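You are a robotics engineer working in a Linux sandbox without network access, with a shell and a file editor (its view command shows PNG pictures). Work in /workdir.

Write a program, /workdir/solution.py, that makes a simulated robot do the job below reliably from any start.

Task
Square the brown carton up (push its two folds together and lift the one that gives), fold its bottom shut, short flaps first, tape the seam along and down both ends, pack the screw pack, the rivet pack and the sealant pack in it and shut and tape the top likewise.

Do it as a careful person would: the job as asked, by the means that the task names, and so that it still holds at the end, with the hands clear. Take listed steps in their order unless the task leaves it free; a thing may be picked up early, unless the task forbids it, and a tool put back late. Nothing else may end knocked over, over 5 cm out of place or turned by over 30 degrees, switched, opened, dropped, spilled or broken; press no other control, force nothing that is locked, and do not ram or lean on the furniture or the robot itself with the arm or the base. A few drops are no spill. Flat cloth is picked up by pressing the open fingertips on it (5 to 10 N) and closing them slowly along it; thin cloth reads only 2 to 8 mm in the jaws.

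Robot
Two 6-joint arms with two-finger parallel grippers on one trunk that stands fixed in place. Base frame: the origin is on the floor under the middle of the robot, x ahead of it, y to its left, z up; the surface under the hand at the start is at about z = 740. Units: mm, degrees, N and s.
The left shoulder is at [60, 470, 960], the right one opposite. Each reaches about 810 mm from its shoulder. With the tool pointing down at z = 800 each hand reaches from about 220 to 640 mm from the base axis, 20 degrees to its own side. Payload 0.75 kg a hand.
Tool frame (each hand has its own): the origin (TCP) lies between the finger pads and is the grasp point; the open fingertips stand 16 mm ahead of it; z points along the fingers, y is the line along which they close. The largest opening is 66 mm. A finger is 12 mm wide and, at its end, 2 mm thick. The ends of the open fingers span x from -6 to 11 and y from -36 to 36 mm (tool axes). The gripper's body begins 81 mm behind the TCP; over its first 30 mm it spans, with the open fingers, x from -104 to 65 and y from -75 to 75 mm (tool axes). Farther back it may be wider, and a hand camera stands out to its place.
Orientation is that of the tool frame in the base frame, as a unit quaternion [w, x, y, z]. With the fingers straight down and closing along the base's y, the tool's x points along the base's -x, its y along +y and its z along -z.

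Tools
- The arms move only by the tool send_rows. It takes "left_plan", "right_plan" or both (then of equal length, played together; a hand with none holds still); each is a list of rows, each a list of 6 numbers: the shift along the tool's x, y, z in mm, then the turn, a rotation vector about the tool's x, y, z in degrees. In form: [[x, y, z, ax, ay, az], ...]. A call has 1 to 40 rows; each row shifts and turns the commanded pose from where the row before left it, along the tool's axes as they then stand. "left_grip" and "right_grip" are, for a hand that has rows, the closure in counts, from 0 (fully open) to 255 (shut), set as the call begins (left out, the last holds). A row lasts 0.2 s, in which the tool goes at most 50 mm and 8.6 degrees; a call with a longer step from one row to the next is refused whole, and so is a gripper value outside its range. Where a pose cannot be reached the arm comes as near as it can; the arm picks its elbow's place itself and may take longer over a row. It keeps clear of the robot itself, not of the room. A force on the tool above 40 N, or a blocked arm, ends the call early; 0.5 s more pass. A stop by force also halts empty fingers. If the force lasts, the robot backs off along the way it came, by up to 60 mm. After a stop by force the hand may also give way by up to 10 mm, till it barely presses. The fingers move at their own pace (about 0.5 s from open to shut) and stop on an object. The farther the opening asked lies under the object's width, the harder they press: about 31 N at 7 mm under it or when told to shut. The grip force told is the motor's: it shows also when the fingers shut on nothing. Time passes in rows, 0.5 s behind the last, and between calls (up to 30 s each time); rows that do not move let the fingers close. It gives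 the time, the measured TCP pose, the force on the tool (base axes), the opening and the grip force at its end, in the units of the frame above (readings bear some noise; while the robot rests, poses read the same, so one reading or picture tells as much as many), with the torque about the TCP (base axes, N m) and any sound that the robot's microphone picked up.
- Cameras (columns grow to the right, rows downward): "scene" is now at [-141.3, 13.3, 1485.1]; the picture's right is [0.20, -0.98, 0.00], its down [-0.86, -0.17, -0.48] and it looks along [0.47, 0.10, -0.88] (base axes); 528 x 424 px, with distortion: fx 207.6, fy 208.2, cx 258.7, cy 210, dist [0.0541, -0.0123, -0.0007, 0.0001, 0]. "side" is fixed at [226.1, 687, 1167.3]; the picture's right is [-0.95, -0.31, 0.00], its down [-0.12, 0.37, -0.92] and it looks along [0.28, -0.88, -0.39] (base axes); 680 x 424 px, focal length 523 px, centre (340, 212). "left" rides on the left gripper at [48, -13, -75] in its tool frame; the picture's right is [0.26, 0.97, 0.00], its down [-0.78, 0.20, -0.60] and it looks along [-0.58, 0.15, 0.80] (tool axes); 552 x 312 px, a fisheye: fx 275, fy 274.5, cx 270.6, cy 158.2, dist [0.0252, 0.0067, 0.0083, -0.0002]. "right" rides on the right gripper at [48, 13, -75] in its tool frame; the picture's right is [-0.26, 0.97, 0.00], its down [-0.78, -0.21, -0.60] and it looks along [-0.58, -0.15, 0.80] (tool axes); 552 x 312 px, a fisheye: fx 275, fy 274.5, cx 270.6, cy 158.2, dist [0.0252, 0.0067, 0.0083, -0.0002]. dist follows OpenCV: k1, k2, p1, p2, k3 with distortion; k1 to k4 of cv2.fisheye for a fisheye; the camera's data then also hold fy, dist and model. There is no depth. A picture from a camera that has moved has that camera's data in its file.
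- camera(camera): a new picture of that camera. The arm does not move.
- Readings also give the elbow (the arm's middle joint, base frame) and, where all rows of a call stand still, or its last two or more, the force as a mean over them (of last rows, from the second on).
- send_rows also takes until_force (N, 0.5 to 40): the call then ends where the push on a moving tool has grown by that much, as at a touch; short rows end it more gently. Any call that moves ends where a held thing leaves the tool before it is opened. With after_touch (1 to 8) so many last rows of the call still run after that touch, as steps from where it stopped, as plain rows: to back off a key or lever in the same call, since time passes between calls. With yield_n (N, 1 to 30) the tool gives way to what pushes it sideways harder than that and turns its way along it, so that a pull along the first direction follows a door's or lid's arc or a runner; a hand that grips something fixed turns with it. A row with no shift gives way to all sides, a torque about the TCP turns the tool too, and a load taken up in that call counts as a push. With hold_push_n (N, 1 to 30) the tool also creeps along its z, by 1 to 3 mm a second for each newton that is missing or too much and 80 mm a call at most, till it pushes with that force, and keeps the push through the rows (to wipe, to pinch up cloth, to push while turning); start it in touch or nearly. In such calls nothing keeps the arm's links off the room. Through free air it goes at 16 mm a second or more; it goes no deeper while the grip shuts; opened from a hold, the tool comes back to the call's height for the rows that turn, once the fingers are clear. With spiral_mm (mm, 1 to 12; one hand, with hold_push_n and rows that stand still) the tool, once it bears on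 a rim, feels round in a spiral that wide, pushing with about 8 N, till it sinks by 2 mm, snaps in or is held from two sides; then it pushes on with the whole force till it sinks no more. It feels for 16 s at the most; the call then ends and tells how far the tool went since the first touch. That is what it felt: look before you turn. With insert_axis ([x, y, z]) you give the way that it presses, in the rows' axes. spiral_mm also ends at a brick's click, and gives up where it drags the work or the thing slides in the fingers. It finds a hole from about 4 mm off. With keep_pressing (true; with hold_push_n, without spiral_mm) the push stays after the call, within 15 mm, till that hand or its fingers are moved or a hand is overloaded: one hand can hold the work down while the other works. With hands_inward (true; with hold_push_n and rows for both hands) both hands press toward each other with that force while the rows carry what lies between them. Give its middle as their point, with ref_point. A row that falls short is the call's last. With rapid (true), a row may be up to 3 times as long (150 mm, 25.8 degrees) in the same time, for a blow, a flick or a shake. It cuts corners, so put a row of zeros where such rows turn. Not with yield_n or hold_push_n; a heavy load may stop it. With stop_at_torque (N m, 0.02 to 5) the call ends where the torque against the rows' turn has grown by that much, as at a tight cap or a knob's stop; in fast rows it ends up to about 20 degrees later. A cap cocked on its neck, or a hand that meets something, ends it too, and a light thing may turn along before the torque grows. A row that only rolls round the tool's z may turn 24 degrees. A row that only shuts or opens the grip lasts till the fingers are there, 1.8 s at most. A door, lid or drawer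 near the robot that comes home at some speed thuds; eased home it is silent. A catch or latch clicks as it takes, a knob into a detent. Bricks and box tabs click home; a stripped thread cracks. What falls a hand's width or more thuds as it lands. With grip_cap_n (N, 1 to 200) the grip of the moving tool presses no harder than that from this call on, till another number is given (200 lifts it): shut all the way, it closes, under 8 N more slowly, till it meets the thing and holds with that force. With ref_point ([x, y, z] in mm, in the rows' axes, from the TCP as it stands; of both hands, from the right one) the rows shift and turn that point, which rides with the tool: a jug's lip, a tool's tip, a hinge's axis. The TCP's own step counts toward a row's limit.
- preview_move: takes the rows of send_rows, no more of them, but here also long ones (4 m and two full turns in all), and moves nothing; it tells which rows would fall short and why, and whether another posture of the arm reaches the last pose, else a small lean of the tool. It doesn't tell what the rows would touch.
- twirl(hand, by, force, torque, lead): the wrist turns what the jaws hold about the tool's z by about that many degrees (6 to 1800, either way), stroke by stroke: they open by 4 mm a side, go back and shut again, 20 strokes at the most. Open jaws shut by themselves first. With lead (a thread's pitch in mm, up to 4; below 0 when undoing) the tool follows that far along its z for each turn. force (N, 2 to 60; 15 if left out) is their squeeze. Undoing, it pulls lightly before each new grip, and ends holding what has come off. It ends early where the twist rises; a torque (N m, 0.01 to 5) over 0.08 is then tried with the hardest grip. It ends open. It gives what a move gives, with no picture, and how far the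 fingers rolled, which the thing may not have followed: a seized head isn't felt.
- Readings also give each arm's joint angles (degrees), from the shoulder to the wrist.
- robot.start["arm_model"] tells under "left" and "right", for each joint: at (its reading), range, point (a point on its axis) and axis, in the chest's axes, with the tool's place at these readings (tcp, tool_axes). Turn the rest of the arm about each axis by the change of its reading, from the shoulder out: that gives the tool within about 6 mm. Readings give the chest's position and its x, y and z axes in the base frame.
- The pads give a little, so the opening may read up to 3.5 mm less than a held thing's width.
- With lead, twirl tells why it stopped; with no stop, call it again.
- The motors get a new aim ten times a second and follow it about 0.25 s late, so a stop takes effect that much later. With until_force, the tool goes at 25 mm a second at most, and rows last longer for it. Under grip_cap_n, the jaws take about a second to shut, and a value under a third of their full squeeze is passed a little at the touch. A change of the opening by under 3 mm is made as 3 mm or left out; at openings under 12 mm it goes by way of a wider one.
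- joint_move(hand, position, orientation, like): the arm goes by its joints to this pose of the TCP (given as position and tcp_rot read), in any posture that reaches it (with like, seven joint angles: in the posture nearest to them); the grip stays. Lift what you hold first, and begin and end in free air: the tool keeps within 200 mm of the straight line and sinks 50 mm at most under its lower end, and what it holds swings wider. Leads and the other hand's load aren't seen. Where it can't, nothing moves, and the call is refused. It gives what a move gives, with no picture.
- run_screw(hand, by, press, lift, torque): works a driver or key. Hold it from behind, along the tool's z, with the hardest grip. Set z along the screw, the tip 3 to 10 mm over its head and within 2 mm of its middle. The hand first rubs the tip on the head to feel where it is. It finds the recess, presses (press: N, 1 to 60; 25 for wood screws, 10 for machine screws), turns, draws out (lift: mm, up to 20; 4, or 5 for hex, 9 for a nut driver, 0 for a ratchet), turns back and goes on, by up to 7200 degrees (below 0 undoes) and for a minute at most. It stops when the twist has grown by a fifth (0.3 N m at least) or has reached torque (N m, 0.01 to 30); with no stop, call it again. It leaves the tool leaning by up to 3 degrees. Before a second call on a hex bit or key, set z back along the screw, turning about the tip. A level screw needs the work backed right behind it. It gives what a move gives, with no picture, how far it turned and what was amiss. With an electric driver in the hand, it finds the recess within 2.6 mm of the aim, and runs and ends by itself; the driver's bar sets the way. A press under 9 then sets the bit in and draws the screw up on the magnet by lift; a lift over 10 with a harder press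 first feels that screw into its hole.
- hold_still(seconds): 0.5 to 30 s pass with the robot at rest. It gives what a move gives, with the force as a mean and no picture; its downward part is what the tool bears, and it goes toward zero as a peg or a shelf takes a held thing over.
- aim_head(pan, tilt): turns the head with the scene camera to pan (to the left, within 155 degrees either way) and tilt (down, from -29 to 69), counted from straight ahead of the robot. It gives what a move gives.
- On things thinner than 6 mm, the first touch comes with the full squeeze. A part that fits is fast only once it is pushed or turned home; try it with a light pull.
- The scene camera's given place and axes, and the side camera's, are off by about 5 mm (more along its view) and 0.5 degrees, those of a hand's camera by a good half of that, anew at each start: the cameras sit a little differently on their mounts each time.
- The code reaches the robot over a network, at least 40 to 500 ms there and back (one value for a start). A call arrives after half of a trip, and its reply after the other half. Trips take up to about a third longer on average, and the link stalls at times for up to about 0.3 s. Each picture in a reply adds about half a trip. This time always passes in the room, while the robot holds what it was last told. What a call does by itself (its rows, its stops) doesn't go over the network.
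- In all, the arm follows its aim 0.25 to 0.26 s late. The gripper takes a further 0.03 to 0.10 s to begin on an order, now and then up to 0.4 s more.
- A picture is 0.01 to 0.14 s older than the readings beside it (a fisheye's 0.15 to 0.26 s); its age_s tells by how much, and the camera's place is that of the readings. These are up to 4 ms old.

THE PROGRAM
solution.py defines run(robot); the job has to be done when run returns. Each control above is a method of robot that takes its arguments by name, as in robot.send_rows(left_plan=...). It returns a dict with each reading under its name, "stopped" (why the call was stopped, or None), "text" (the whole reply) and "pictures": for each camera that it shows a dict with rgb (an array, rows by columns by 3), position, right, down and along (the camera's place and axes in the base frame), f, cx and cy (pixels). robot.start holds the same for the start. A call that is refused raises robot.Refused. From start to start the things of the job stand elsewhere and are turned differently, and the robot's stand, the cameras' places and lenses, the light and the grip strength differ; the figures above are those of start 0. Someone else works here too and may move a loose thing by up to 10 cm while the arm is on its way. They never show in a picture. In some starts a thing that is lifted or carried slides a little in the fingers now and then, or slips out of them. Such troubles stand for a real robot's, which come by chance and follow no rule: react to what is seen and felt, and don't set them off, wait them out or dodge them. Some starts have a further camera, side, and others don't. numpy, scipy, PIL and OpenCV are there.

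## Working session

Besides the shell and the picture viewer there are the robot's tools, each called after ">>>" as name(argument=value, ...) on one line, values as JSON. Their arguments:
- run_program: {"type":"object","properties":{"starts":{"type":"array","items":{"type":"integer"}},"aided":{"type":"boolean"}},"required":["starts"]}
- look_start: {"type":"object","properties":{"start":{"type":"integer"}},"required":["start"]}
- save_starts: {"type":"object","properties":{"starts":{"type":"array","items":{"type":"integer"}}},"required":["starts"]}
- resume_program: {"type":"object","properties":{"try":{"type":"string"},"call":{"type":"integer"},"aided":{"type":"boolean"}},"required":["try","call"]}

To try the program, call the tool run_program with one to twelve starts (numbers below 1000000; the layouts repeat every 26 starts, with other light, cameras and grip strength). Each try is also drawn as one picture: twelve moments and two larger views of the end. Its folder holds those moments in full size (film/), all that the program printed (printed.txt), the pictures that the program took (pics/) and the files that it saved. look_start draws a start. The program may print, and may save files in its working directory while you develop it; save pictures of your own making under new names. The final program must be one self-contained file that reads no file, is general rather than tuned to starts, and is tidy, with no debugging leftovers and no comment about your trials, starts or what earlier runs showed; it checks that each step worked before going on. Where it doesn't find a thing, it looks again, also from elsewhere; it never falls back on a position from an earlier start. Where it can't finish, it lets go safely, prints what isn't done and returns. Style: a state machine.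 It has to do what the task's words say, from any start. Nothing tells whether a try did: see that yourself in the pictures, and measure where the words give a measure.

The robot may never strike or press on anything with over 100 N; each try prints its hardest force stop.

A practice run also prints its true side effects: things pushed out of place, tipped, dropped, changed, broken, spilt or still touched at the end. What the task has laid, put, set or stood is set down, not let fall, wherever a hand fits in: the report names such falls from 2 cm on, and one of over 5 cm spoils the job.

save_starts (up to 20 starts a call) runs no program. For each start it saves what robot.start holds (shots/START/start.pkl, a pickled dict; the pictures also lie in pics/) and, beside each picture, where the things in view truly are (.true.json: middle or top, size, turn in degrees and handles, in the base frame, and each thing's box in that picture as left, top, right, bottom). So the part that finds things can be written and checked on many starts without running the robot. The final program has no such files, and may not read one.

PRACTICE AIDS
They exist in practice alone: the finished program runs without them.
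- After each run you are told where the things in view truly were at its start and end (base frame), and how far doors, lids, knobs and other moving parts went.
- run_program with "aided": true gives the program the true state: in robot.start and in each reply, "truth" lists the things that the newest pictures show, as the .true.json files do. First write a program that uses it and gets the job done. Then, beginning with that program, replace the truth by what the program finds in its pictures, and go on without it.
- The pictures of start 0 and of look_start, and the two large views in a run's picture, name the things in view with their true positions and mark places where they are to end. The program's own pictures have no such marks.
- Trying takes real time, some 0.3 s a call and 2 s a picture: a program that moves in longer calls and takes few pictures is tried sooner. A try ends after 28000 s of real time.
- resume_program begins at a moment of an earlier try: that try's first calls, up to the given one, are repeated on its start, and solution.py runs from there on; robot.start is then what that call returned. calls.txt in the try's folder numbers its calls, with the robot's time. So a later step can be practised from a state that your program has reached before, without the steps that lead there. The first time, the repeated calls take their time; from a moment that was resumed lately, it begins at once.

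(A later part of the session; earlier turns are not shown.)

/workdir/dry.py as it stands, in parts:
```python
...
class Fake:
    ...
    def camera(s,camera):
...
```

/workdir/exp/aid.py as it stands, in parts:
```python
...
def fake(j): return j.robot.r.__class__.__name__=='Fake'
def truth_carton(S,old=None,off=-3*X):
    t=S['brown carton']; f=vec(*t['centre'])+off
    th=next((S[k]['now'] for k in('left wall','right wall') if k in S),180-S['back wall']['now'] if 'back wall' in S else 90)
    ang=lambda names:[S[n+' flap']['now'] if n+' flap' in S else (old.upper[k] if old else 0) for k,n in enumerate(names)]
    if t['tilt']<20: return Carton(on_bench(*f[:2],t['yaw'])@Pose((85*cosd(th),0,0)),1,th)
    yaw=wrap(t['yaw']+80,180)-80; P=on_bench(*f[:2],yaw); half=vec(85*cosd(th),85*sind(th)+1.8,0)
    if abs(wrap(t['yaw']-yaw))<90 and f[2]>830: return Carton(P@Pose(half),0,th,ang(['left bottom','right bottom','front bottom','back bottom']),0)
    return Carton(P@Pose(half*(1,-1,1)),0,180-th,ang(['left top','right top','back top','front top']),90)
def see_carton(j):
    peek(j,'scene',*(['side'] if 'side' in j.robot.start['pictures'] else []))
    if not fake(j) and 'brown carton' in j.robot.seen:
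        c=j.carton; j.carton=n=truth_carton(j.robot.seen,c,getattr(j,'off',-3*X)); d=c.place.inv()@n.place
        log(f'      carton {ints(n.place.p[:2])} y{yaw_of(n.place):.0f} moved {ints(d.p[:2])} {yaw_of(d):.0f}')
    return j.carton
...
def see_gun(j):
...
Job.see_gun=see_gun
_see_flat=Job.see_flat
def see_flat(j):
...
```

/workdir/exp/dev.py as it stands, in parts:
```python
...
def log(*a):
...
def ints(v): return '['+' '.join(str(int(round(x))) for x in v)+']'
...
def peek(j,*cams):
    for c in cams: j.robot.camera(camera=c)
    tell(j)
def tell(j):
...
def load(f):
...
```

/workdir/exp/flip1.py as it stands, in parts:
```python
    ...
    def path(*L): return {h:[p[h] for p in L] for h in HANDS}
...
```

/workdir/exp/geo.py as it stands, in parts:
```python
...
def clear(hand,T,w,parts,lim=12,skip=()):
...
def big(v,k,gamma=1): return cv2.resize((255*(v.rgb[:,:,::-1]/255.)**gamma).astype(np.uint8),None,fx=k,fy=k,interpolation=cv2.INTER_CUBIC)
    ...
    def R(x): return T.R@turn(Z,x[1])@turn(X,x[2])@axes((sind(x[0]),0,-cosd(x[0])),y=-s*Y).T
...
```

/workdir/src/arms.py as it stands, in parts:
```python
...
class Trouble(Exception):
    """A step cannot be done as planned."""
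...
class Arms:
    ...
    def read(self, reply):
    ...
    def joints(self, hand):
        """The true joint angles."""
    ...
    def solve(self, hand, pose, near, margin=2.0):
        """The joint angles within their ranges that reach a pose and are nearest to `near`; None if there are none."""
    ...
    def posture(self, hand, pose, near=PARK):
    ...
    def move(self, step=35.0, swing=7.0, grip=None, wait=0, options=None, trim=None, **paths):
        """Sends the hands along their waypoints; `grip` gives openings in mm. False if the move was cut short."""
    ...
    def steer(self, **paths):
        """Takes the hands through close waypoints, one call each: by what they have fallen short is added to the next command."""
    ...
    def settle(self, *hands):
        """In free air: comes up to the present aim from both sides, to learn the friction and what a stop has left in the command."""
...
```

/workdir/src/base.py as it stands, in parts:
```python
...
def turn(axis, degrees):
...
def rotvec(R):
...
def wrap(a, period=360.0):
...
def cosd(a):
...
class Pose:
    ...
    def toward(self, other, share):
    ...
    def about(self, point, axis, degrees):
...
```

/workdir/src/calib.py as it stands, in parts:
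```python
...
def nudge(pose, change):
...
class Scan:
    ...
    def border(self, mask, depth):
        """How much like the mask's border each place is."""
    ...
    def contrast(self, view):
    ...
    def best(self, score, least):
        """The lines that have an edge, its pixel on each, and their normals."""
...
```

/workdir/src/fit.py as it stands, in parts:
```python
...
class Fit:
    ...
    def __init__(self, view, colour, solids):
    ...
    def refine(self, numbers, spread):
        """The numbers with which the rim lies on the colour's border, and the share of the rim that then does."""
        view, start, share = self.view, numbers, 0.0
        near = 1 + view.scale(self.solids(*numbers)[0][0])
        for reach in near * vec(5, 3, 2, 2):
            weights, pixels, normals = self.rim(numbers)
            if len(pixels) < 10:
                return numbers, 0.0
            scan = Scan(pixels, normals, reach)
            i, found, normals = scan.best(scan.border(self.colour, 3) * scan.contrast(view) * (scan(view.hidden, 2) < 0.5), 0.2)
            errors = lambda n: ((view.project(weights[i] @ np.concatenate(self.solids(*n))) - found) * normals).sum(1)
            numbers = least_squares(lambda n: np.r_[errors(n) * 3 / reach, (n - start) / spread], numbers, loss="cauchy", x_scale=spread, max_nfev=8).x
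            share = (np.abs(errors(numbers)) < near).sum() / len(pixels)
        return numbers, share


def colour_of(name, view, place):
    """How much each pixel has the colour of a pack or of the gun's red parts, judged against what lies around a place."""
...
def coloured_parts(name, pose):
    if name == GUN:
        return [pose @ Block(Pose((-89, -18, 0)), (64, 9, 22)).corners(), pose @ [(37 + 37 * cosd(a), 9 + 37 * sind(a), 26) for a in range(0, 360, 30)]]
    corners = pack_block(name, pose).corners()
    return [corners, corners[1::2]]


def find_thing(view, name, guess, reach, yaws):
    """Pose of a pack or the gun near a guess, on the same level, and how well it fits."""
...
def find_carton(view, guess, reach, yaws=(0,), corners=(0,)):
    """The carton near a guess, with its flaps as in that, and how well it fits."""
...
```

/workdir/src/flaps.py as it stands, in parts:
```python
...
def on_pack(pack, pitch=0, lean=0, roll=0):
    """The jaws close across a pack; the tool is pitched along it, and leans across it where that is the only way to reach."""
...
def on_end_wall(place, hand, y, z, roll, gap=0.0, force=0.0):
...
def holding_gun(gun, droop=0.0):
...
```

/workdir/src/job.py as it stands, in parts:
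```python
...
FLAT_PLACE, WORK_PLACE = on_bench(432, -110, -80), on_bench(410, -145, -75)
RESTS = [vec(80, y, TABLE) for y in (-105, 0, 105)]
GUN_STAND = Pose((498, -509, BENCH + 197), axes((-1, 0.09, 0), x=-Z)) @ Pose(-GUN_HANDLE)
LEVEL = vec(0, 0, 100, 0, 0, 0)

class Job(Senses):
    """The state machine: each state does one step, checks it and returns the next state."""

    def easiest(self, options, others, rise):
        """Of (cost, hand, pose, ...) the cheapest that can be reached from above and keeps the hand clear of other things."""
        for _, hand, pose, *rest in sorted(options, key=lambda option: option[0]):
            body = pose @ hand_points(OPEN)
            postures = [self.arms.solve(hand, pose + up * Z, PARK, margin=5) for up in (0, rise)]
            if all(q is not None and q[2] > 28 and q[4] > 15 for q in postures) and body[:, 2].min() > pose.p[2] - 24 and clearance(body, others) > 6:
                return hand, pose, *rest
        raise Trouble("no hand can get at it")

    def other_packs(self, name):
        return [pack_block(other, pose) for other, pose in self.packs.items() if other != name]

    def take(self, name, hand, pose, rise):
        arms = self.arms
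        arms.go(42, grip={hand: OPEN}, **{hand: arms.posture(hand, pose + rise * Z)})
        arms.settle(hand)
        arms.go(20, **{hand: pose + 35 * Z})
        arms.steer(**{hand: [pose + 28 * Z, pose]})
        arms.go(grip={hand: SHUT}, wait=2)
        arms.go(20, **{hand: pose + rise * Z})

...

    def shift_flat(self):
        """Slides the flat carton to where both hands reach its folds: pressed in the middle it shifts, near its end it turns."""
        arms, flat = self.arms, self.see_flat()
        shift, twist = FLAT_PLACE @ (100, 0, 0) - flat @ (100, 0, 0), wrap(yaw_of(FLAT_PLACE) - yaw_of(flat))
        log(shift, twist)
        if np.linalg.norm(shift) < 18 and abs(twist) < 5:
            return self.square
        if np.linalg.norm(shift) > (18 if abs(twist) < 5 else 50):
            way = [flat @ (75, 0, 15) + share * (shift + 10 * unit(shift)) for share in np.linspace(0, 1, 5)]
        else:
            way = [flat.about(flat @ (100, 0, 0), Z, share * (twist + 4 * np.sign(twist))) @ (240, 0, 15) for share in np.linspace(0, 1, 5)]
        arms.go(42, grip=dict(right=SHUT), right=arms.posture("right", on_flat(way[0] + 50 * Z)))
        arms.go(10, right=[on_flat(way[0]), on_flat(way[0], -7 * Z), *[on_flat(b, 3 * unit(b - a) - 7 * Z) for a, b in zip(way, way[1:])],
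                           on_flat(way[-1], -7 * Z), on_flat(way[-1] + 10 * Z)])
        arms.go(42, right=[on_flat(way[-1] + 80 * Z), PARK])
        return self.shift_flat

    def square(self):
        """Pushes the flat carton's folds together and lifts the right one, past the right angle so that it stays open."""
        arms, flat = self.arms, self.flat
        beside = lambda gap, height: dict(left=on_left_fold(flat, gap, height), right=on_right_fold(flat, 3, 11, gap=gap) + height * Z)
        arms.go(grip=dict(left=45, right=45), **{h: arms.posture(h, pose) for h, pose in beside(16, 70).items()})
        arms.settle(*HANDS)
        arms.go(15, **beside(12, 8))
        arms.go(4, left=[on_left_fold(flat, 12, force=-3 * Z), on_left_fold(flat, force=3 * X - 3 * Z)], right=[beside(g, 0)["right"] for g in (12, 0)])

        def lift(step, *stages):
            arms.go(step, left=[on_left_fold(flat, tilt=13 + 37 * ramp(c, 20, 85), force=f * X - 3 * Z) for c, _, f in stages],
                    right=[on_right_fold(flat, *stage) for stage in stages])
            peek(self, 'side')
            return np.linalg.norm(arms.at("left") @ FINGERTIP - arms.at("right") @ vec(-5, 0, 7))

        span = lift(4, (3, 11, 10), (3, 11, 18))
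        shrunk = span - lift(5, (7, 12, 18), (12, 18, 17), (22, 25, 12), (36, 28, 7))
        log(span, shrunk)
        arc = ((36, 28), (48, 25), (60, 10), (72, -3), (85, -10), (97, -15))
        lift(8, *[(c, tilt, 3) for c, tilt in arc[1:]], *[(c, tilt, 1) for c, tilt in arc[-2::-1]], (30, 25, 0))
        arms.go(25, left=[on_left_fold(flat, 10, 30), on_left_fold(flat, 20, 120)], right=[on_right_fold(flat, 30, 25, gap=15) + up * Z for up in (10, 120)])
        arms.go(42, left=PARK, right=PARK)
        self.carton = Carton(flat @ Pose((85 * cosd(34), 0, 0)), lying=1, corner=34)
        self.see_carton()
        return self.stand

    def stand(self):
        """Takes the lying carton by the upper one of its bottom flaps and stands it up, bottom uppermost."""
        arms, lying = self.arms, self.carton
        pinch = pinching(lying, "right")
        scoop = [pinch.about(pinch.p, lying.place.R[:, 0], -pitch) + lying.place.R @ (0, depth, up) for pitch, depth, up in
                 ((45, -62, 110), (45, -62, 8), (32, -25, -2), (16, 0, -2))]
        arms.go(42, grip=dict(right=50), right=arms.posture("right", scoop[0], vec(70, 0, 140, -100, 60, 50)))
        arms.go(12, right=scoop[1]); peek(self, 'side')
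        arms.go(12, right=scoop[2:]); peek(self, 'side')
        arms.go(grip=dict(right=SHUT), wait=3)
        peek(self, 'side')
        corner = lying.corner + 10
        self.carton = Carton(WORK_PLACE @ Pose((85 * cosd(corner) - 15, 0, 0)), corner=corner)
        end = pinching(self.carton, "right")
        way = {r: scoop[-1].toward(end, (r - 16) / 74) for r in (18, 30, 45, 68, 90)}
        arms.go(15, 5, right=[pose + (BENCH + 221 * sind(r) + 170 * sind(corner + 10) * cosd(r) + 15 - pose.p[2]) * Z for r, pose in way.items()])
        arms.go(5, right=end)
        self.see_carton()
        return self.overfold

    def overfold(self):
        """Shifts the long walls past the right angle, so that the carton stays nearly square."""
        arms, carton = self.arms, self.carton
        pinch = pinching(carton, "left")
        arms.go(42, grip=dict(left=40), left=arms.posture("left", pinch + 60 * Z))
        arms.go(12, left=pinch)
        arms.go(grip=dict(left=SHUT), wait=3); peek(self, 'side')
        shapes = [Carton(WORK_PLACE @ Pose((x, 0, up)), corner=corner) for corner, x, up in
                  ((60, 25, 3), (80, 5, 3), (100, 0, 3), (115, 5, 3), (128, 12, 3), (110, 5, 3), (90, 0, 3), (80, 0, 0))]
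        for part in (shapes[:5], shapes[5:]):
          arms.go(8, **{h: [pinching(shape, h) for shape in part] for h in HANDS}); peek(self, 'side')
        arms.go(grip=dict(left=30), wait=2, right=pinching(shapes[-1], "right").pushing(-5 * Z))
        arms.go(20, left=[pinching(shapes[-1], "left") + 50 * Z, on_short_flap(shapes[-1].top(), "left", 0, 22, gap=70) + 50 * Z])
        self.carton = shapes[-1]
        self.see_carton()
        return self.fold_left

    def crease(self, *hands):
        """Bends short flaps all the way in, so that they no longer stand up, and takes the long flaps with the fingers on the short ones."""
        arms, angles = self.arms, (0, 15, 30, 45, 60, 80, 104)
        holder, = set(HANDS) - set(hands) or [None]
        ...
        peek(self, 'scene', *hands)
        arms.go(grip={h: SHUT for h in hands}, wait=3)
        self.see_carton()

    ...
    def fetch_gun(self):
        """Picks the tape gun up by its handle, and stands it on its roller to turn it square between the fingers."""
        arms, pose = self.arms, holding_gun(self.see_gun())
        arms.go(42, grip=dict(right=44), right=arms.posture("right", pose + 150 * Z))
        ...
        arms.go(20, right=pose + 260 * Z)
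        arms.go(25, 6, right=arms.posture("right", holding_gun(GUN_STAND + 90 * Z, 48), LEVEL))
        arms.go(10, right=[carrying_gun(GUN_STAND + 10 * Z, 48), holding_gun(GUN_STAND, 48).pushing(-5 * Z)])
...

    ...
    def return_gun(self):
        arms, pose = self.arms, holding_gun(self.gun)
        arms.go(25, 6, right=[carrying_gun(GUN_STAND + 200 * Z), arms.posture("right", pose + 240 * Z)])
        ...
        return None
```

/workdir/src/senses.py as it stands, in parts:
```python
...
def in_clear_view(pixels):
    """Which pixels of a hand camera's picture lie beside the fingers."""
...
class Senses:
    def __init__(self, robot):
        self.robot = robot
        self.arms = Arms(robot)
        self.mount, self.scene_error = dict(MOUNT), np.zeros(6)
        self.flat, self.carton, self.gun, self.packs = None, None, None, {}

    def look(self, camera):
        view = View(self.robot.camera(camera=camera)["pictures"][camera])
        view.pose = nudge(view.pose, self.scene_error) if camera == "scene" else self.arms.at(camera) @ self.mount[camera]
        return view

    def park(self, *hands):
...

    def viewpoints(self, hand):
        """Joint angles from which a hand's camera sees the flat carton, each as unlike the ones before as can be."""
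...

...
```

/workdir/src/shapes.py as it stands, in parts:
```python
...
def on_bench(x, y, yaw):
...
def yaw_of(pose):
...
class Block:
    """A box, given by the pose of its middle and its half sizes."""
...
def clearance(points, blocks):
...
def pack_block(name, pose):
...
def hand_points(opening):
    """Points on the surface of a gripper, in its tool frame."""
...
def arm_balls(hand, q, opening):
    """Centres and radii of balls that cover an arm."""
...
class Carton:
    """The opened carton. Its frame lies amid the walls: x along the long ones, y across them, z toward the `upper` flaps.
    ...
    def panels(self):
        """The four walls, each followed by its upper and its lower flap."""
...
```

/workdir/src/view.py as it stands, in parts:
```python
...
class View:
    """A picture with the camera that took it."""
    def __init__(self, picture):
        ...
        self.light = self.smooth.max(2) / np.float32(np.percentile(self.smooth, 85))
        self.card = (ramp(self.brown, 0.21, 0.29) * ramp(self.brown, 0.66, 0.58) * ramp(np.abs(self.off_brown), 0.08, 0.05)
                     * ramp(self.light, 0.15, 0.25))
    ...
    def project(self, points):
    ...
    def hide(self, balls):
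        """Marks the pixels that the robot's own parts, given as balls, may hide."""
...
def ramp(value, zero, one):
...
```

View /workdir/v/a.png

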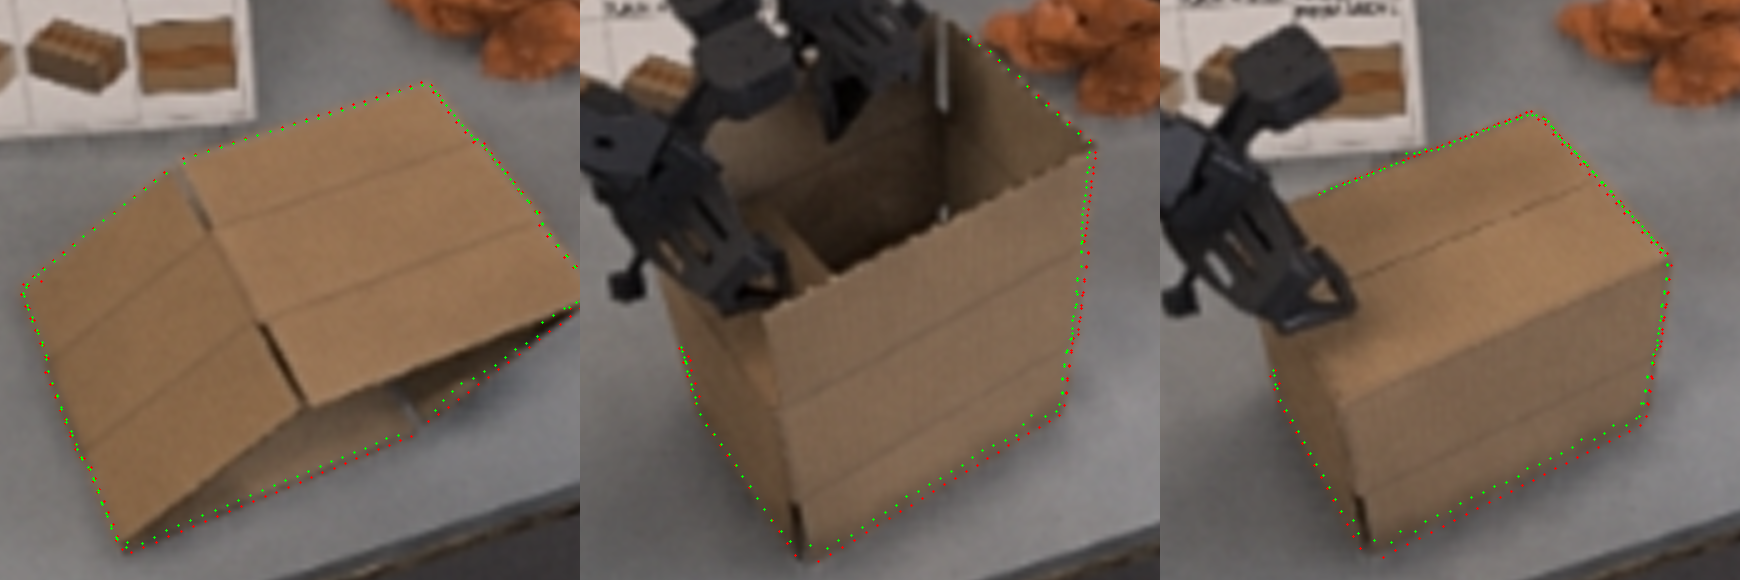

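```bash
cd /workdir && python3 - <<'E'
s=open('src/fit.py').read()
s=s.replace('''            i, found, normals = scan.best(scan.border(self.colour, 3) * scan.contrast(view) * (scan(view.hidden, 2) < 0.5), 0.2)
''','''            at_border = ramp(np.maximum(scan(self.colour, -2), scan(self.colour, -3.5)) - scan(self.colour, 2.5), 0.1, 0.5)
            step = np.linalg.norm(scan(view.hues, 0.75) - scan(view.hues, -0.75), axis=2)
            i, found, normals = scan.best(np.sqrt(step) * at_border * (scan(view.hidden, 2) < 0.5), 0.25)
''')
open('src/fit.py','w').write(s)
s=open('src/view.py').read()
s=s.replace('''        self.card =''','''        self.hues = np.dstack([3 * self.red, 3 * self.yellow, logs.mean(2)])
        self.card =''')
open('src/view.py','w').write(s)
E
python3 exp/t_carton.py 060 062 | cut -c1-70; python3 /tmp/t.py | tail -7; python3 exp/t_things.py | head -26 | cut -c1-84
```

```text
060/p104 c29      [0 0 0 0]      [1 1 0 0] 0.98      [1 1 0 0] 0.98   
060/p115 c42      [0 0 0 0]     [1 1 -1 0] 0.96     [1 1 -1 0] 0.96   
062/p127 c80      [0 0 0 0]     [-1 1 0 0] 0.88     [-1 1 0 0] 0.88   
062/p132 c89     [90 0 0 0]      [0 1 0 0] 0.94      [0 1 0 0] 0.94   
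062/p135 c88    [87 0 -1 0]      [0 1 0 0] 0.90      [0 1 0 0] 0.90   
062/p138 c89    [84 0 -1 0]      [1 1 0 0] 0.91      [1 1 0 0] 0.91   
062/p145 c90  [82 106 -1 0]    [-1 -1 0 0] 0.90    [-1 -1 0 0] 0.90   
062/p148 c90   [82 88 -1 0]      [0 0 0 0] 0.89      [0 0 0 0] 0.89   
062/p151 c92   [80 82 -1 0]      [1 1 0 0] 0.90      [1 1 0 0] 0.90   
062/p157 c90  [88 87 48 19]      [2 2 0 0] 0.95      [2 2 0 0] 0.95   
062/p161 c90  [90 90 21 90]     [3 5 -3 0] 0.92     [3 5 -3 0] 0.91   
062/p166 c90  [90 90 26 90]      [1 1 0 0] 0.90      [1 1 0 0] 0.93   
062/p170 c90  [90 90 90 90]      [1 2 0 0] 0.95      [1 2 0 0] 0.95   
062/p173 c90  [90 90 90 90]     [2 2 -1 0] 0.97     [2 2 -1 0] 0.97   
062/p175 c90  [90 90 90 90]     [2 2 -1 0] 0.99     [2 2 -1 0] 0.99   
062/p176 c90  [90 90 90 90]     [2 2 -1 0] 0.96     [2 2 -1 0] 0.97   
screw pack [ -1.4   0.7 -20. ] 0.9811320754716981
rivet pack [  1.7   1.8 -18. ] 0.918918918918919
sealant pack [ -0.8  -1.  -17. ] 0.8181818181818182
screw pack [ -0.3   3.4 -20. ] 0.5842696629213483
rivet pack [  1.    5.6 -18. ] 0.8153846153846154
sealant pack [ -2.8  -0.4 -17. ] 0.83
[-6.9  0.3  0. ] 13.483608521732862 0.7209302325581395
  0       [9 0 -2] 0.96       [8 -6 3] 0.77  [188 -152 51] 0.57       [7 5 -2] 0.76 
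  1      [1 13 -1] 0.96      [2 16 -4] 0.88      [6 10 -2] 0.90              ? 0.75 
  2       [8 -2 0] 0.98       [17 1 3] 0.87      [10 -1 0] 0.90              ? 0.75 
  3     [20 -9 -2] 0.96   [19 -11 -13] 0.68     [22 -12 0] 0.75              ? 0.74 
  4        [2 8 1] 1.00      [0 7 -10] 0.74        [2 7 1] 0.78              ? 0.73 
  5       [10 2 0] 0.98       [9 3 -8] 0.72      [34 4 -1] 0.94     [10 -5 -2] 0.73 
  6      [21 -9 0] 1.00      [19 -6 0] 0.97    [-289 76 8] 0.38    [26 -18 -2] 0.74 
  7      [3 -5 -1] 0.98       [2 -7 7] 0.84  [168 -159 81] 0.65     [-1 -1 -3] 0.74 
  8      [5 -3 -1] 0.98      [3 -8 -1] 0.74 [157 -131 -89] 0.50              ? 0.74 
  9      [-2 -4 0] 1.00      [-7 -3 1] 0.91     [-4 -5 -2] 0.78      [-9 4 -3] 0.71 
 10      [10 4 -1] 0.96        [7 1 4] 0.86   [158 -228 7] 0.52              ? 0.69 
 11       [7 2 -1] 0.97       [2 -6 2] 0.65  [-255 98 -46] 0.62              ? 0.73 
 12     [18 -9 -1] 0.98     [17 -8 -2] 0.95    [20 -12 -1] 0.73              ? 0.72 
 13       [4 -5 0] 1.00       [2 -4 2] 0.91    [30 154 -8] 0.68      [6 -4 -2] 0.73 
 14      [-4 6 -2] 0.90       [-6 2 3] 0.92     [-2 -2 -6] 0.75      [-3 5 -2] 0.71 
 15      [9 -5 -2] 1.00    [10 -11 -2] 0.68      [34 -2 3] 0.86              ? 0.73 
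 16      [1 -1 -2] 1.00     [-5 -8 -3] 0.66  [156 -201 27] 0.56      [1 -1 -3] 0.73 
 17        [8 1 0] 1.00      [12 2 -7] 0.69   [-257 92 16] 0.38       [2 0 -3] 0.71 
 18       [-4 5 0] 1.00      [-7 5 -1] 0.87       [-6 5 0] 1.00              ? 0.74 
 19       [5 -3 0] 1.00      [-2 -7 4] 0.79    [17 -4 -14] 0.64      [5 -4 -3] 0.72 
 20       [0 -6 0] 0.93     [-3 -4 -1] 0.91       [0 -4 2] 0.80      [6 -6 -2] 0.73 
 21      [10 -2 0] 0.98      [12 -7 2] 0.81  [138 -131 -2] 0.48      [6 -5 -2] 0.77 
 22       [5 -4 0] 1.00      [2 -11 1] 0.75      [9 -4 -1] 0.83       [2 0 -1] 0.74 
 23      [-4 0 -1] 1.00      [-4 -6 4] 0.85  [214 -110 -3] 0.72     [-5 10 -2] 0.69 
 24        [2 5 1] 1.00       [-1 7 2] 0.97        [2 5 0] 0.90              ? 0.74 
 25     [12 -6 -1] 0.98     [12 -3 -2] 0.86     [14 -9 -2] 0.77    [15 -20 -2] 0.73 
```

```bash
cd /workdir && python3 - <<'E'
s=open('src/view.py').read()
s=s.replace('''np.dstack([3 * self.red, 3 * self.yellow, logs.mean(2)])''','''np.dstack([3 * np.diff(self.smooth), self.smooth.mean(2)]) / self.smooth.mean()''')
open('src/view.py','w').write(s)
E
python3 exp/t_carton.py 060 062 | cut -c1-50 | paste - -; python3 /tmp/t.py | tail -7; python3 exp/t_things.py | head -26 | cut -c1-44 | paste - -
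python3 - <<'E'
import sys; sys.path.insert(0,'/workdir/exp')
from aid import *
tiles=[]
G=on_bench(443,-568,16)+29*Z
for f,k in (('060*/p076_scene',8),('063*/p177_right',3)):
    v,d=load(glob.glob(f'/workdir/runs/{f}.pkl')[0])
    P,s=find_thing(v,GUN,G+vec(20,20,0),100,range(-40,41,10)); print(P.p,yaw_of(P),s)
    fit=Fit(v,colour_of(GUN,v,G),lambda *n:coloured_parts(GUN,G)); W,px,N=fit.rim([0])
    im=big(v,k); u,w=(k*v.project(G.p)).astype(int)
    for p in px: cv2.circle(im,((p+.5)*k).astype(int).tolist(),1,(0,255,0),-1)
    im=np.pad(im,((300,300),(300,300),(0,0))); tiles.append(im[w+100:w+600,u+50:u+600])
cv2.imwrite('/workdir/v/a.png',np.hstack(tiles))
E
```

```text
060/p104 c29      [0 0 0 0]      [1 1 0 0] 0.99   	060/p115 c42      [0 0 0 0]     [1 1 -1 0] 0.89   
062/p127 c80      [0 0 0 0]     [-1 1 0 0] 0.85   	062/p132 c89     [90 0 0 0]      [0 0 0 0] 0.91   
062/p135 c88    [87 0 -1 0]      [0 1 0 0] 0.89   	062/p138 c89    [84 0 -1 0]      [1 1 0 0] 0.89   
062/p145 c90  [82 106 -1 0]     [-1 0 0 0] 0.90   	062/p148 c90   [82 88 -1 0]      [0 1 0 0] 0.89   
062/p151 c92   [80 82 -1 0]      [1 1 0 0] 0.90   	062/p157 c90  [88 87 48 19]      [3 3 0 0] 0.96   
062/p161 c90  [90 90 21 90]     [3 5 -3 0] 0.91   	062/p166 c90  [90 90 26 90]      [1 1 0 0] 0.90   
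062/p170 c90  [90 90 90 90]      [1 2 0 0] 0.96   	062/p173 c90  [90 90 90 90]     [2 2 -1 0] 0.95   
062/p175 c90  [90 90 90 90]     [2 2 -1 0] 0.95   	062/p176 c90  [90 90 90 90]     [2 2 -1 0] 0.96   
screw pack [ -1.9   0.8 -20. ] 1.0
rivet pack [ -0.8   0.8 -18. ] 1.0
sealant pack [ -1.5  -1.  -17. ] 0.7818181818181819
screw pack [ -2.3   1.1 -20. ] 1.0
rivet pack [ -2.4   3.1 -18. ] 1.0
sealant pack [ -3.1  -0.3 -17. ] 1.0
[-6.2 -0.8  0. ] 14.831864840184902 0.7272727272727273
  0       [9 0 -1] 0.96       [11 2 0] 0.97 	  1       [1 14 0] 0.96       [3 17 0] 0.98 
  2      [9 -3 -1] 0.81      [11 -1 1] 1.00 	  3     [19 -9 -1] 0.94      [21 -7 0] 0.87 
  4        [1 8 0] 1.00        [2 9 0] 1.00 	  5        [9 2 0] 0.98        [9 6 1] 0.94 
  6    [19 -10 -2] 0.96      [21 -9 0] 1.00 	  7      [3 -5 -1] 0.95       [3 -6 1] 1.00 
  8      [5 -3 -1] 0.98      [7 -1 -1] 1.00 	  9      [-2 -4 0] 1.00      [-4 -4 1] 1.00 
 10       [10 4 0] 1.00        [9 4 2] 1.00 	 11       [5 2 -1] 0.89        [6 4 3] 0.95 
 12     [17 -10 0] 0.96      [18 -9 0] 0.92 	 13       [3 -4 0] 1.00       [4 -4 0] 1.00 
 14      [-5 6 -1] 0.98      [-6 7 -1] 1.00 	 15     [10 -5 -1] 1.00      [14 -2 3] 1.00 
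 16       [1 -1 0] 1.00       [0 -1 1] 0.83 	 17        [7 2 0] 0.96       [10 5 0] 0.97 
 18       [-4 6 0] 1.00       [-4 6 0] 1.00 	 19       [4 -3 0] 1.00       [3 -2 1] 1.00 
 20       [0 -6 1] 0.93      [-2 -4 1] 0.98 	 21      [10 -2 0] 0.98       [13 1 0] 0.97 
 22       [5 -4 0] 1.00       [4 -3 3] 0.97 	 23       [-5 1 0] 0.95       [-6 2 1] 0.96 
 24        [1 5 1] 1.00        [0 6 1] 1.00 	 25      [11 -6 0] 0.98      [12 -2 1] 1.00 
[ 439.8 -568.8  769. ] 14.804762025115224 0.7272727272727273
[ 456.7 -582.8  769. ] 47.98091992919709 0.5483870967741935
```

View /workdir/v/a.png

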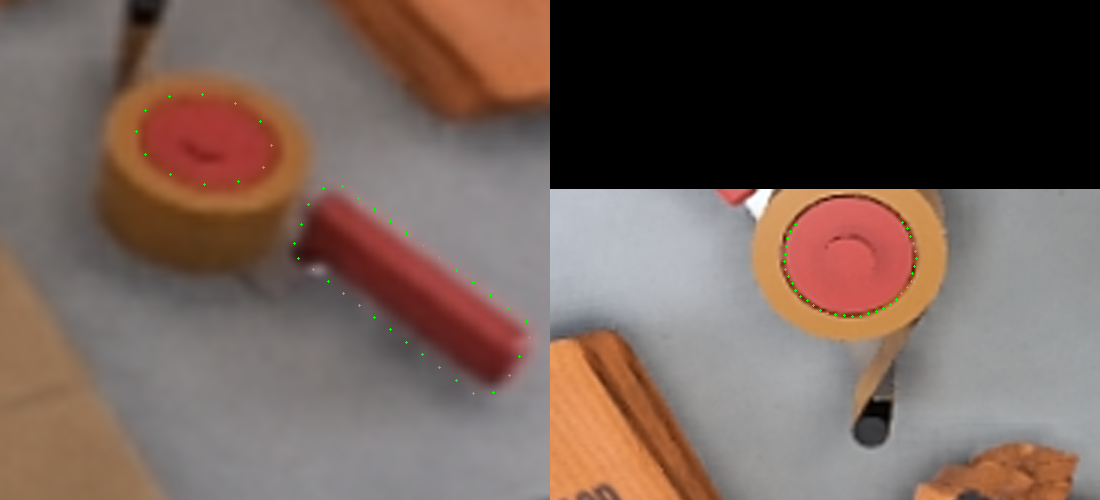

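```bash
cd /workdir && cp -r src src_bak7 && python3 - <<'E'
s=open('src/fit.py').read()
s=s.replace('Block(Pose((-89, -18, 0)), (64, 9, 22))','Block(Pose((-90, -18, -1)), (63, 9, 13))')
open('src/fit.py','w').write(s)

s=open('src/senses.py').read()
s=s.replace('''        self.flat, self.carton, self.gun, self.packs = None, None, None, {}
''','''        self.flat, self.carton, self.things = None, None, {}
''')
s=s.replace('''        view = View(self.robot.camera(camera=camera)["pictures"][camera])
        view.pose = nudge(view.pose, self.scene_error) if camera == "scene" else self.arms.at(camera) @ self.mount[camera]
        return view
''','''        arms, view = self.arms, View(self.robot.camera(camera=camera)["pictures"][camera])
        if camera == "scene":
            view.pose = nudge(view.pose, self.scene_error)
            view.hide(ball for h in HANDS for ball in arm_balls(h, arms.joints(h), arms.width[h]))
        else:
            view.pose = arms.at(camera) @ self.mount[camera]
            view.hidden[:] = ~in_clear_view(np.dstack(np.indices(view.hidden.shape)[::-1]))
        return view
''')
s=s.replace('''    def viewpoints(self''','''    def see(self, *names):
        """Finds packs or the gun, wherever they lie."""
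        view = self.look("scene")
        for name in names:
            places = [on_bench(440, -580, 0) + 29 * Z] if name == GUN else [on_bench(420, 100, 0), Pose((60, 0, TABLE))]
            pose, share = max((find_thing(view, name, place, 200 if place.p[0] > 200 else 130, range(-90, 90, 12)) for place in places), key=lambda found: found[1])
            if share < 0.6:
                raise Trouble(f"the {name} is not to be seen")
            self.things[name] = pose

    def see_closely(self, name, hand):
        """Whether a thing still lies under the hand that is about to take it."""
        pose, share = find_thing(self.look(hand), name, self.things[name], 40, range(-12, 13, 6))
        if share > 0.5:
            self.things[name] = pose
        return share > 0.5

    def see_carton(self, corners=(0,), **expected):
        view, guess = self.look("scene"), self.carton.but(**expected)
        for reach, yaws in ((40, (-4, 0, 4)), (130, range(-24, 25, 6))):
            carton, share = find_carton(view, guess, reach, yaws, corners)
            if share > 0.65:
                self.carton = carton
                return carton
        raise Trouble("the carton is not as it should be")

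    def viewpoints(self''')
open('src/senses.py','w').write(s)

s=open('src/job.py').read()
i=s.index('    def other_packs'); k=s.index('    def shift_flat')
s=s[:i]+'''    def others(self, name):
        return [pack_block(other, self.things[other]) for other in self.unpacked if other != name]

    def take(self, name, hand, grasp, rise, opening=OPEN):
        """Picks a thing up, the tool posed as `grasp` in its frame. False if it was no longer there or did not come along."""
        arms, pose = self.arms, self.things[name] @ grasp
        arms.go(42, grip={hand: OPEN}, **{hand: arms.posture(hand, pose + rise * Z)})
        arms.settle(hand)
        arms.go(20, **{hand: pose + 60 * Z})
        if self.see_closely(name, hand):
            pose = self.things[name] @ grasp
            arms.go(grip={hand: opening}, **{hand: pose + 45 * Z})
            arms.steer(**{hand: [pose + 32 * Z, pose + 2 * Z]})
            if np.linalg.norm(arms.at(hand).p - pose.p) < 10:
                arms.go(grip={hand: SHUT}, wait=2)
                if arms.move(20, **{hand: pose + rise * Z}) and arms.width[hand] > 10:
                    return True
        arms.go(25, grip={hand: opening}, **{hand: [pose + rise * Z, PARK]})
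        return False

    def put(self, hand, pose, rise):
        arms = self.arms
        arms.go(30, **{hand: arms.posture(hand, pose + rise * Z)})
        arms.go(15, **{hand: pose + 15 * Z})
        arms.steer(**{hand: [pose]})
        arms.go(grip={hand: min(arms.width[hand] + 14, OPEN)}, wait=1)
        arms.go(20, **{hand: pose + rise * Z})
        arms.go(42, **{hand: PARK})

    def clear_bench(self):
        """Sets the packs aside on the robot's own table, one at a time."""
        self.see(*self.unpacked)
        waiting = [name for name in self.unpacked if self.things[name].p[2] < TABLE]
        if not waiting:
            return self.shift_flat
        name = min(waiting, key=lambda name: self.things[name].p[0])
        pack, others = self.things[name], self.others(name)
        hand, pose, pitch, roll = self.easiest([(abs(pitch) + 4 * abs(lean) + 5 * (pose := on_pack(pack, pitch, lean, roll)).R[0, 0], hand, pose, pitch, roll)
                                                for hand, pitch, lean, roll in itertools.product(HANDS, range(-54, 55, 9), LEANS, (0, 180))], others, 150)
        free = [Pose(p, turn(Z, yaw)) for p in RESTS for yaw in (0, 180, -25, 25, 155, 205) if clearance(p[None] + 20 * Z, others) > 45]
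        _, down = self.easiest([(np.linalg.norm(rotvec(pose.R.T @ (down := on_pack(rest, pitch, 0, roll)).R)) / 20 - 50 * abs(rest.R[0, 0]) + rest.p[1] / 10, hand, down)
                                for rest in free], others, 70)
        if self.take(name, hand, pack.inv() @ pose, 150):
            self.put(hand, down, 70)
        return self.clear_bench

'''+s[k:]
s=s.replace('''    def easiest(self''','''    def __init__(self, robot):
        super().__init__(robot)
        self.unpacked = list(PACKS)

    def easiest(self''')
s=s.replace("for y in (-105, 0, 105)]\n","""for y in (-90, 0, 90)]
SLOTS = {"screw pack": (-48, 42), "rivet pack": (58, 40), "sealant pack": (0, -32)}
LEANS = (0, -8, 8, -16, 16, -25, 25, -35, 35)
""")
s=s.replace('''lying=1, corner=34)
        self.see_carton()''','''lying=1, corner=34)
        self.see_carton((-12, -6, 0, 6))''')
s=s.replace('''        arms.go(5, right=end)
        self.see_carton()''','''        arms.go(5, right=end)
        self.see_carton((-8, 0, 8))''')
s=s.replace('''        arms.go(grip={h: SHUT for h in hands}, wait=3)
        self.see_carton()''','''        arms.go(grip={h: SHUT for h in hands}, wait=3)
        self.see_carton(corner=90, upper=(85, 85 * ("right" in hands), 0, 0))''')
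s=s.replace('''        self.see_carton()
        return self.fetch_gun''','''        self.see_carton(upper=[90] * 4)
        return self.fetch_gun''')
i=s.index('        arms, pose = self.arms, holding_gun(self.see_gun())'); k=s.index('        arms.go(25, 6, right=arms.posture("right", holding_gun(GUN_STAND')
s=s[:i]+'''        arms = self.arms
        self.see(GUN)
        if not self.take(GUN, "right", holding_gun(Pose()), 250, 44):
            return self.fetch_gun
'''+s[k:]
s=s.replace('holding_gun(self.gun)','holding_gun(self.things[GUN])')
s=s.replace('''        self.see_carton()
        return None
''','''        self.see_carton()
        return self.tip_over if self.unpacked else None

    def roll_over(self, y, z, roll, then):
        """Takes the carton by its end walls at y, z and gives it a quarter turn toward the robot, after which it is as `then`."""
        arms, carton = self.arms, self.carton
        corners = carton.place.inv() @ np.concatenate([panel.corners() for panel in carton.panels()]) - (0, y, z)
        height = lambda angle: -(corners @ turn(X, angle)[2]).min()
        begin, end = carton.place @ Pose((0, y, 0)), WORK_PLACE @ Pose((0, -40, 0))

        def hold(step, *stages):
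            arms.go(step, 4, **{h: [on_end_wall(begin.toward(end, angle / 90), h, 0, height(angle) + up, roll + angle, gap, force)
                                    for angle, up, gap, force in stages] for h in HANDS})
            peek(self, 'side')

        arms.go(grip={h: OPEN for h in HANDS}, **{h: arms.posture(h, on_end_wall(begin, h, 0, z + 40, roll, 70), WRIST_UP) for h in HANDS})
        arms.settle(*HANDS)
        hold(20, (0, 0, 40, 0), (0, 0, 10, 0))
        hold(3, (0, 0, 0, 0), (0, 0, 0, 14))
        hold(10, *[(angle, 14, 0, 14) for angle in range(0, 91, 15)], (90, 0, 0, 14))
        hold(12, (90, 0, 0, 0), (90, 5, 35, 0), (90, 40, 70, 0))
        self.carton = then
        self.see_carton(place=end @ Pose((0, z + BENCH - carton.pose().p[2], 0)))

    def tip_over(self):
        self.roll_over(45, 146, -45, self.carton.but(lying=1))
        return self.set_upright

    def set_upright(self):
        self.roll_over(22, 129, -90, self.carton.but(lying=0, upper=[0] * 4, lower=90))
        self.park(*HANDS)
        return self.pack

    def pack(self):
        """Puts the next pack in. The hand nearly fills the carton, so it leans, and sets the pack down on one edge."""
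        name = self.unpacked[0]
        self.see(*self.unpacked)
        pack, place = self.things[name], self.see_carton().place
        body, slot = hand_points(2 * PACKS[name][1] + 12), Pose((*SLOTS[name], 2 * BOARD))

        def inside(pitch, lean, roll):
            return on_pack(slot, pitch, 0, roll).about(slot @ (0, -np.sign(lean) * PACKS[name][1], 0), X, lean)

        def room(way):
            points = inside(*way) @ body
            gaps = (END - 12, SIDE) - np.abs(points[points[:, 2] < 2 * RIM + FLAP + 25, :2]).max(0)
            return gaps.min() + gaps.sum() / 10

        ways = [way for way in itertools.product(range(-36, 37, 4), range(-20, 21, 4), (0, 180))
                if all(self.arms.solve("right", place @ inside(*way) + up * Z, PARK, margin=12) is not None for up in (0, 215))]
        pitch, lean, roll = way = max(ways, key=room)
        log(name, way, room(way))
        _, pose = self.easiest([(abs(lean) + (pose := on_pack(pack @ Pose(R=turn(Z, end)), pitch, lean, roll)).R[1, 0], "right", pose)
                                for lean in LEANS for end in (0, 180)], self.others(name), 70)
        if self.take(name, "right", pack.inv() @ pose, 70):
            self.arms.go(30, right=Pose((150, -200, TABLE + 200), pose.R))
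            self.put("right", place @ inside(*way), 215)
            self.unpacked.remove(name)
        return self.pack if self.unpacked else self.fold_top

    def fold_top(self):
        self.see_carton()
        self.crease(*HANDS)
        return self.fold_long
''')
s=s.replace("LEVEL = vec(0, 0, 100, 0, 0, 0)","LEVEL, WRIST_UP = vec(0, 0, 100, 0, 0, 0), vec(0, 0, 100, -90, -90, 0)")
open('src/job.py','w').write(s)

s=open('exp/aid.py').read()
i=s.index('def see_carton(j):'); k=s.index('_see_flat=Job')
s=s[:i]+'''def offset(j): return getattr(j,'off',-3*X)
_fc=dev.find_carton; _ft=dev.find_thing; SHARES=[]
def _w(f):
    def g(*a,**k): r=f(*a,**k); SHARES.append(round(r[1],2)); return r
    return g
dev.find_carton=_w(_fc); dev.find_thing=_w(_ft)
def shares(): o=' '.join(map(str,SHARES)); SHARES.clear(); return o
_see_carton=Job.see_carton
def see_carton(j,*a,**k):
    c=j.carton.but(**k)
    if fake(j): j.carton=c; return c
    try: n=_see_carton(j,*a,**k)
    finally: tell(j)
    d=c.place.inv()@n.place; o=f'      carton {ints(n.place.p[:2])} y{yaw_of(n.place):.0f} c{n.corner:.0f} moved {ints([*d.p[:2],yaw_of(d)])} fit {shares()}'
    if 'brown carton' in j.robot.seen:
        T=truth_carton(j.robot.seen,c,offset(j)); e=T.place.inv()@n.place; o+=f' err {ints([*e.p[:2],yaw_of(e),n.corner-T.corner])}'
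    log(o); return n
Job.see_carton=see_carton
def report(j,n):
    t=j.robot.seen.get(n if n!=GUN else 'red tape gun'); P=j.things[n]
    return f' {n[:3]} {ints([*P.p,yaw_of(P)])}'+(f' err {ints([*(P.p-t["centre"]-offset(j))[:2],wrap(yaw_of(P)-t["yaw"]-90*(n!=GUN),180)])}' if t else '')
_see=Job.see
def see(j,*names):
    if fake(j):
        for n in names: j.things.setdefault(n,on_bench(443,-568,16)+29*Z if n==GUN else Pose(RESTS[list(PACKS).index(n)]))
        return
    try: _see(j,*names)
    finally: log('     ',*[report(j,n) for n in names if n in j.things],'fit',shares())
Job.see=see
_closely=Job.see_closely
def see_closely(j,n,h):
    if fake(j): return True
    P=j.things[n]; r=_closely(j,n,h); log('      close',report(j,n),'moved',ints((j.things[n].p-P.p)[:2]),'fit',shares()); return r
Job.see_closely=see_closely
'''+s[k:]
s=s.replace("""    if t['tilt']<20: return Carton(on_bench(*f[:2],t['yaw'])@Pose((85*cosd(th),0,0)),1,th)""","""    if t['tilt']<20: return Carton(on_bench(*f[:2],t['yaw'])@Pose((85*cosd(th),0,0)),1,th,old.upper if old else [0]*4)""")
open('exp/aid.py','w').write(s)
s=open('exp/dev.py').read()
s=s.replace("    for c in cams: j.robot.camera(camera=c)\n","    for c in dict.fromkeys(c if c in j.robot.start['pictures'] else 'scene' for c in cams): j.robot.camera(camera=c)\n")
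open('exp/dev.py','w').write(s)
E
./dry.py -v | cut -c1-170 | awk 'NR>24'
```

```text
< truncated: earlier output is in /tmp/bash_jobs.1000/5a6443893250/stdout >
01 r [ 410 -598 808] [-20 20 115 1 44 144] |J5|>44
t43903 r [ 410 -598 778] [-20 24 116 1 39 144] |J5|>39
t43904 r [ 410 -598 778] [-20 24 116 1 39 144] |J5|>39
t43907 r [ 409 -599 1033] [-21 1 93 1 83 145] |J5|>42
t43913 r [ 374 -468 1182] [ -0 -16 84 1 94 -0] |J5|>83
t43918 r [ 409 -599 1019] [-21 3 94 1 83 145] |J5|>83
t43921 r [ 406 -598 830] [-21 17 115 1 48 145] |J5|>48
t43922 r [ 405 -598 815] [-21 19 115 1 46 145] |J5|>46
t43923 r [ 410 -598 808] [-20 20 115 1 44 144] |J5|>44
t43924 r [ 410 -598 778] [-20 24 116 1 39 144] |J5|>39
t43925 r [ 410 -598 778] [-20 24 116 1 39 144] |J5|>39
t43929 r [ 409 -599 1033] [-21 1 93 1 83 145] |J5|>42
t43934 r [ 374 -468 1182] [ -0 -16 84 1 94 -0] |J5|>83
t43940 r [ 409 -599 1019] [-21 3 94 1 83 145] |J5|>83
t43943 r [ 406 -598 830] [-21 17 115 1 48 145] |J5|>48
t43943 r [ 405 -598 815] [-21 19 115 1 46 145] |J5|>46
t43945 r [ 410 -598 808] [-20 20 115 1 44 144] |J5|>44
t43946 r [ 410 -598 778] [-20 24 116 1 39 144] |J5|>39
t43947 r [ 410 -598 778] [-20 24 116 1 39 144] |J5|>39
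t43950 r [ 409 -599 1033] [-21 1 93 1 83 145] |J5|>42
t43956 r [ 374 -468 1182] [ -0 -16 84 1 94 -0] |J5|>83
t43961 r [ 409 -599 1019] [-21 3 94 1 83 145] |J5|>83
t43964 r [ 406 -598 830] [-21 17 115 1 48 145] |J5|>48
t43965 r [ 405 -598 815] [-21 19 115 1 46 145] |J5|>46
t43966 r [ 410 -598 808] [-20 20 115 1 44 144] |J5|>44
t43967 r [ 410 -598 778] [-20 24 116 1 39 144] |J5|>39
t43969 r [ 410 -598 778] [-20 24 116 1 39 144] |J5|>39
t43972 r [ 409 -599 1033] [-21 1 93 1 83 145] |J5|>42
t43978 r [ 374 -468 1182] [ -0 -16 84 1 94 -0] |J5|>83
t43983 r [ 409 -599 1019] [-21 3 94 1 83 145] |J5|>83
t43986 r [ 406 -598 830] [-21 17 115 1 48 145] |J5|>48
t43987 r [ 405 -598 815] [-21 19 115 1 46 145] |J5|>46
t43988 r [ 410 -598 808] [-20 20 115 1 44 144] |J5|>44
t43989 r [ 410 -598 778] [-20 24 116 1 39 144] |J5|>39
t43990 r [ 410 -598 778] [-20 24 116 1 39 144] |J5|>39
t43993 r [ 409 -599 1033] [-21 1 93 1 83 145] |J5|>42
t43999 r [ 374 -468 1182] [ -0 -16 84 1 94 -0] |J5|>83
t44005 r [ 409 -599 1019] [-21 3 94 1 83 145] |J5|>83
t44007 r [ 406 -598 830] [-21 17 115 1 48 145] |J5|>48
t44008 r [ 405 -598 815] [-21 19 115 1 46 145] |J5|>46
t44009 r [ 410 -598 808] [-20 20 115 1 44 144] |J5|>44
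t44011 r [ 410 -598 778] [-20 24 116 1 39 144] |J5|>39
t44012 r [ 410 -598 778] [-20 24 116 1 39 144] |J5|>39
t44015 r [ 409 -599 1033] [-21 1 93 1 83 145] |J5|>42
t44021 r [ 374 -468 1182] [ -0 -16 84 1 94 -0] |J5|>83
t44026 r [ 409 -599 1019] [-21 3 94 1 83 145] |J5|>83
t44029 r [ 406 -598 830] [-21 17 115 1 48 145] |J5|>48
t44030 r [ 405 -598 815] [-21 19 115 1 46 145] |J5|>46
t44031 r [ 410 -598 808] [-20 20 115 1 44 144] |J5|>44
t44032 r [ 410 -598 778] [-20 24 116 1 39 144] |J5|>39
t44033 r [ 410 -598 778] [-20 24 116 1 39 144] |J5|>39
t44037 r [ 409 -599 1033] [-21 1 93 1 83 145] |J5|>42
t44042 r [ 374 -468 1182] [ -0 -16 84 1 94 -0] |J5|>83
t44048 r [ 409 -599 1019] [-21 3 94 1 83 145] |J5|>83
t44051 r [ 406 -598 830] [-21 17 115 1 48 145] |J5|>48
t44051 r [ 405 -598 815] [-21 19 115 1 46 145] |J5|>46
t44053 r [ 410 -598 808] [-20 20 115 1 44 144] |J5|>44
t44054 r [ 410 -598 778] [-20 24 116 1 39 144] |J5|>39
t44055 r [ 410 -598 778] [-20 24 116 1 39 144] |J5|>39
t44058 r [ 409 -599 1033] [-21 1 93 1 83 145] |J5|>42
t44064 r [ 374 -468 1182] [ -0 -16 84 1 94 -0] |J5|>83
t44069 r [ 409 -599 1019] [-21 3 94 1 83 145] |J5|>83
t44072 r [ 406 -598 830] [-21 17 115 1 48 145] |J5|>48
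t44073 r [ 405 -598 815] [-21 19 115 1 46 145] |J5|>46
t44074 r [ 410 -598 808] [-20 20 115 1 44 144] |J5|>44
t44075 r [ 410 -598 778] [-20 24 116 1 39 144] |J5|>39
t44077 r [ 410 -598 778] [-20 24 116 1 39 144] |J5|>39
t44080 r [ 409 -599 1033] [-21 1 93 1 83 145] |J5|>42
t44086 r [ 374 -468 1182] [ -0 -16 84 1 94 -0] |J5|>83
t44091 r [ 409 -599 1019] [-21 3 94 1 83 145] |J5|>83
t44094 r [ 406 -598 830] [-21 17 115 1 48 145] |J5|>48
t44095 r [ 405 -598 815] [-21 19 115 1 46 145] |J5|>46
t44096 r [ 410 -598 808] [-20 20 115 1 44 144] |J5|>44
t44097 
Still running in the background as job /tmp/bash_jobs.1000/5a6443893250 (pid 8817).
```

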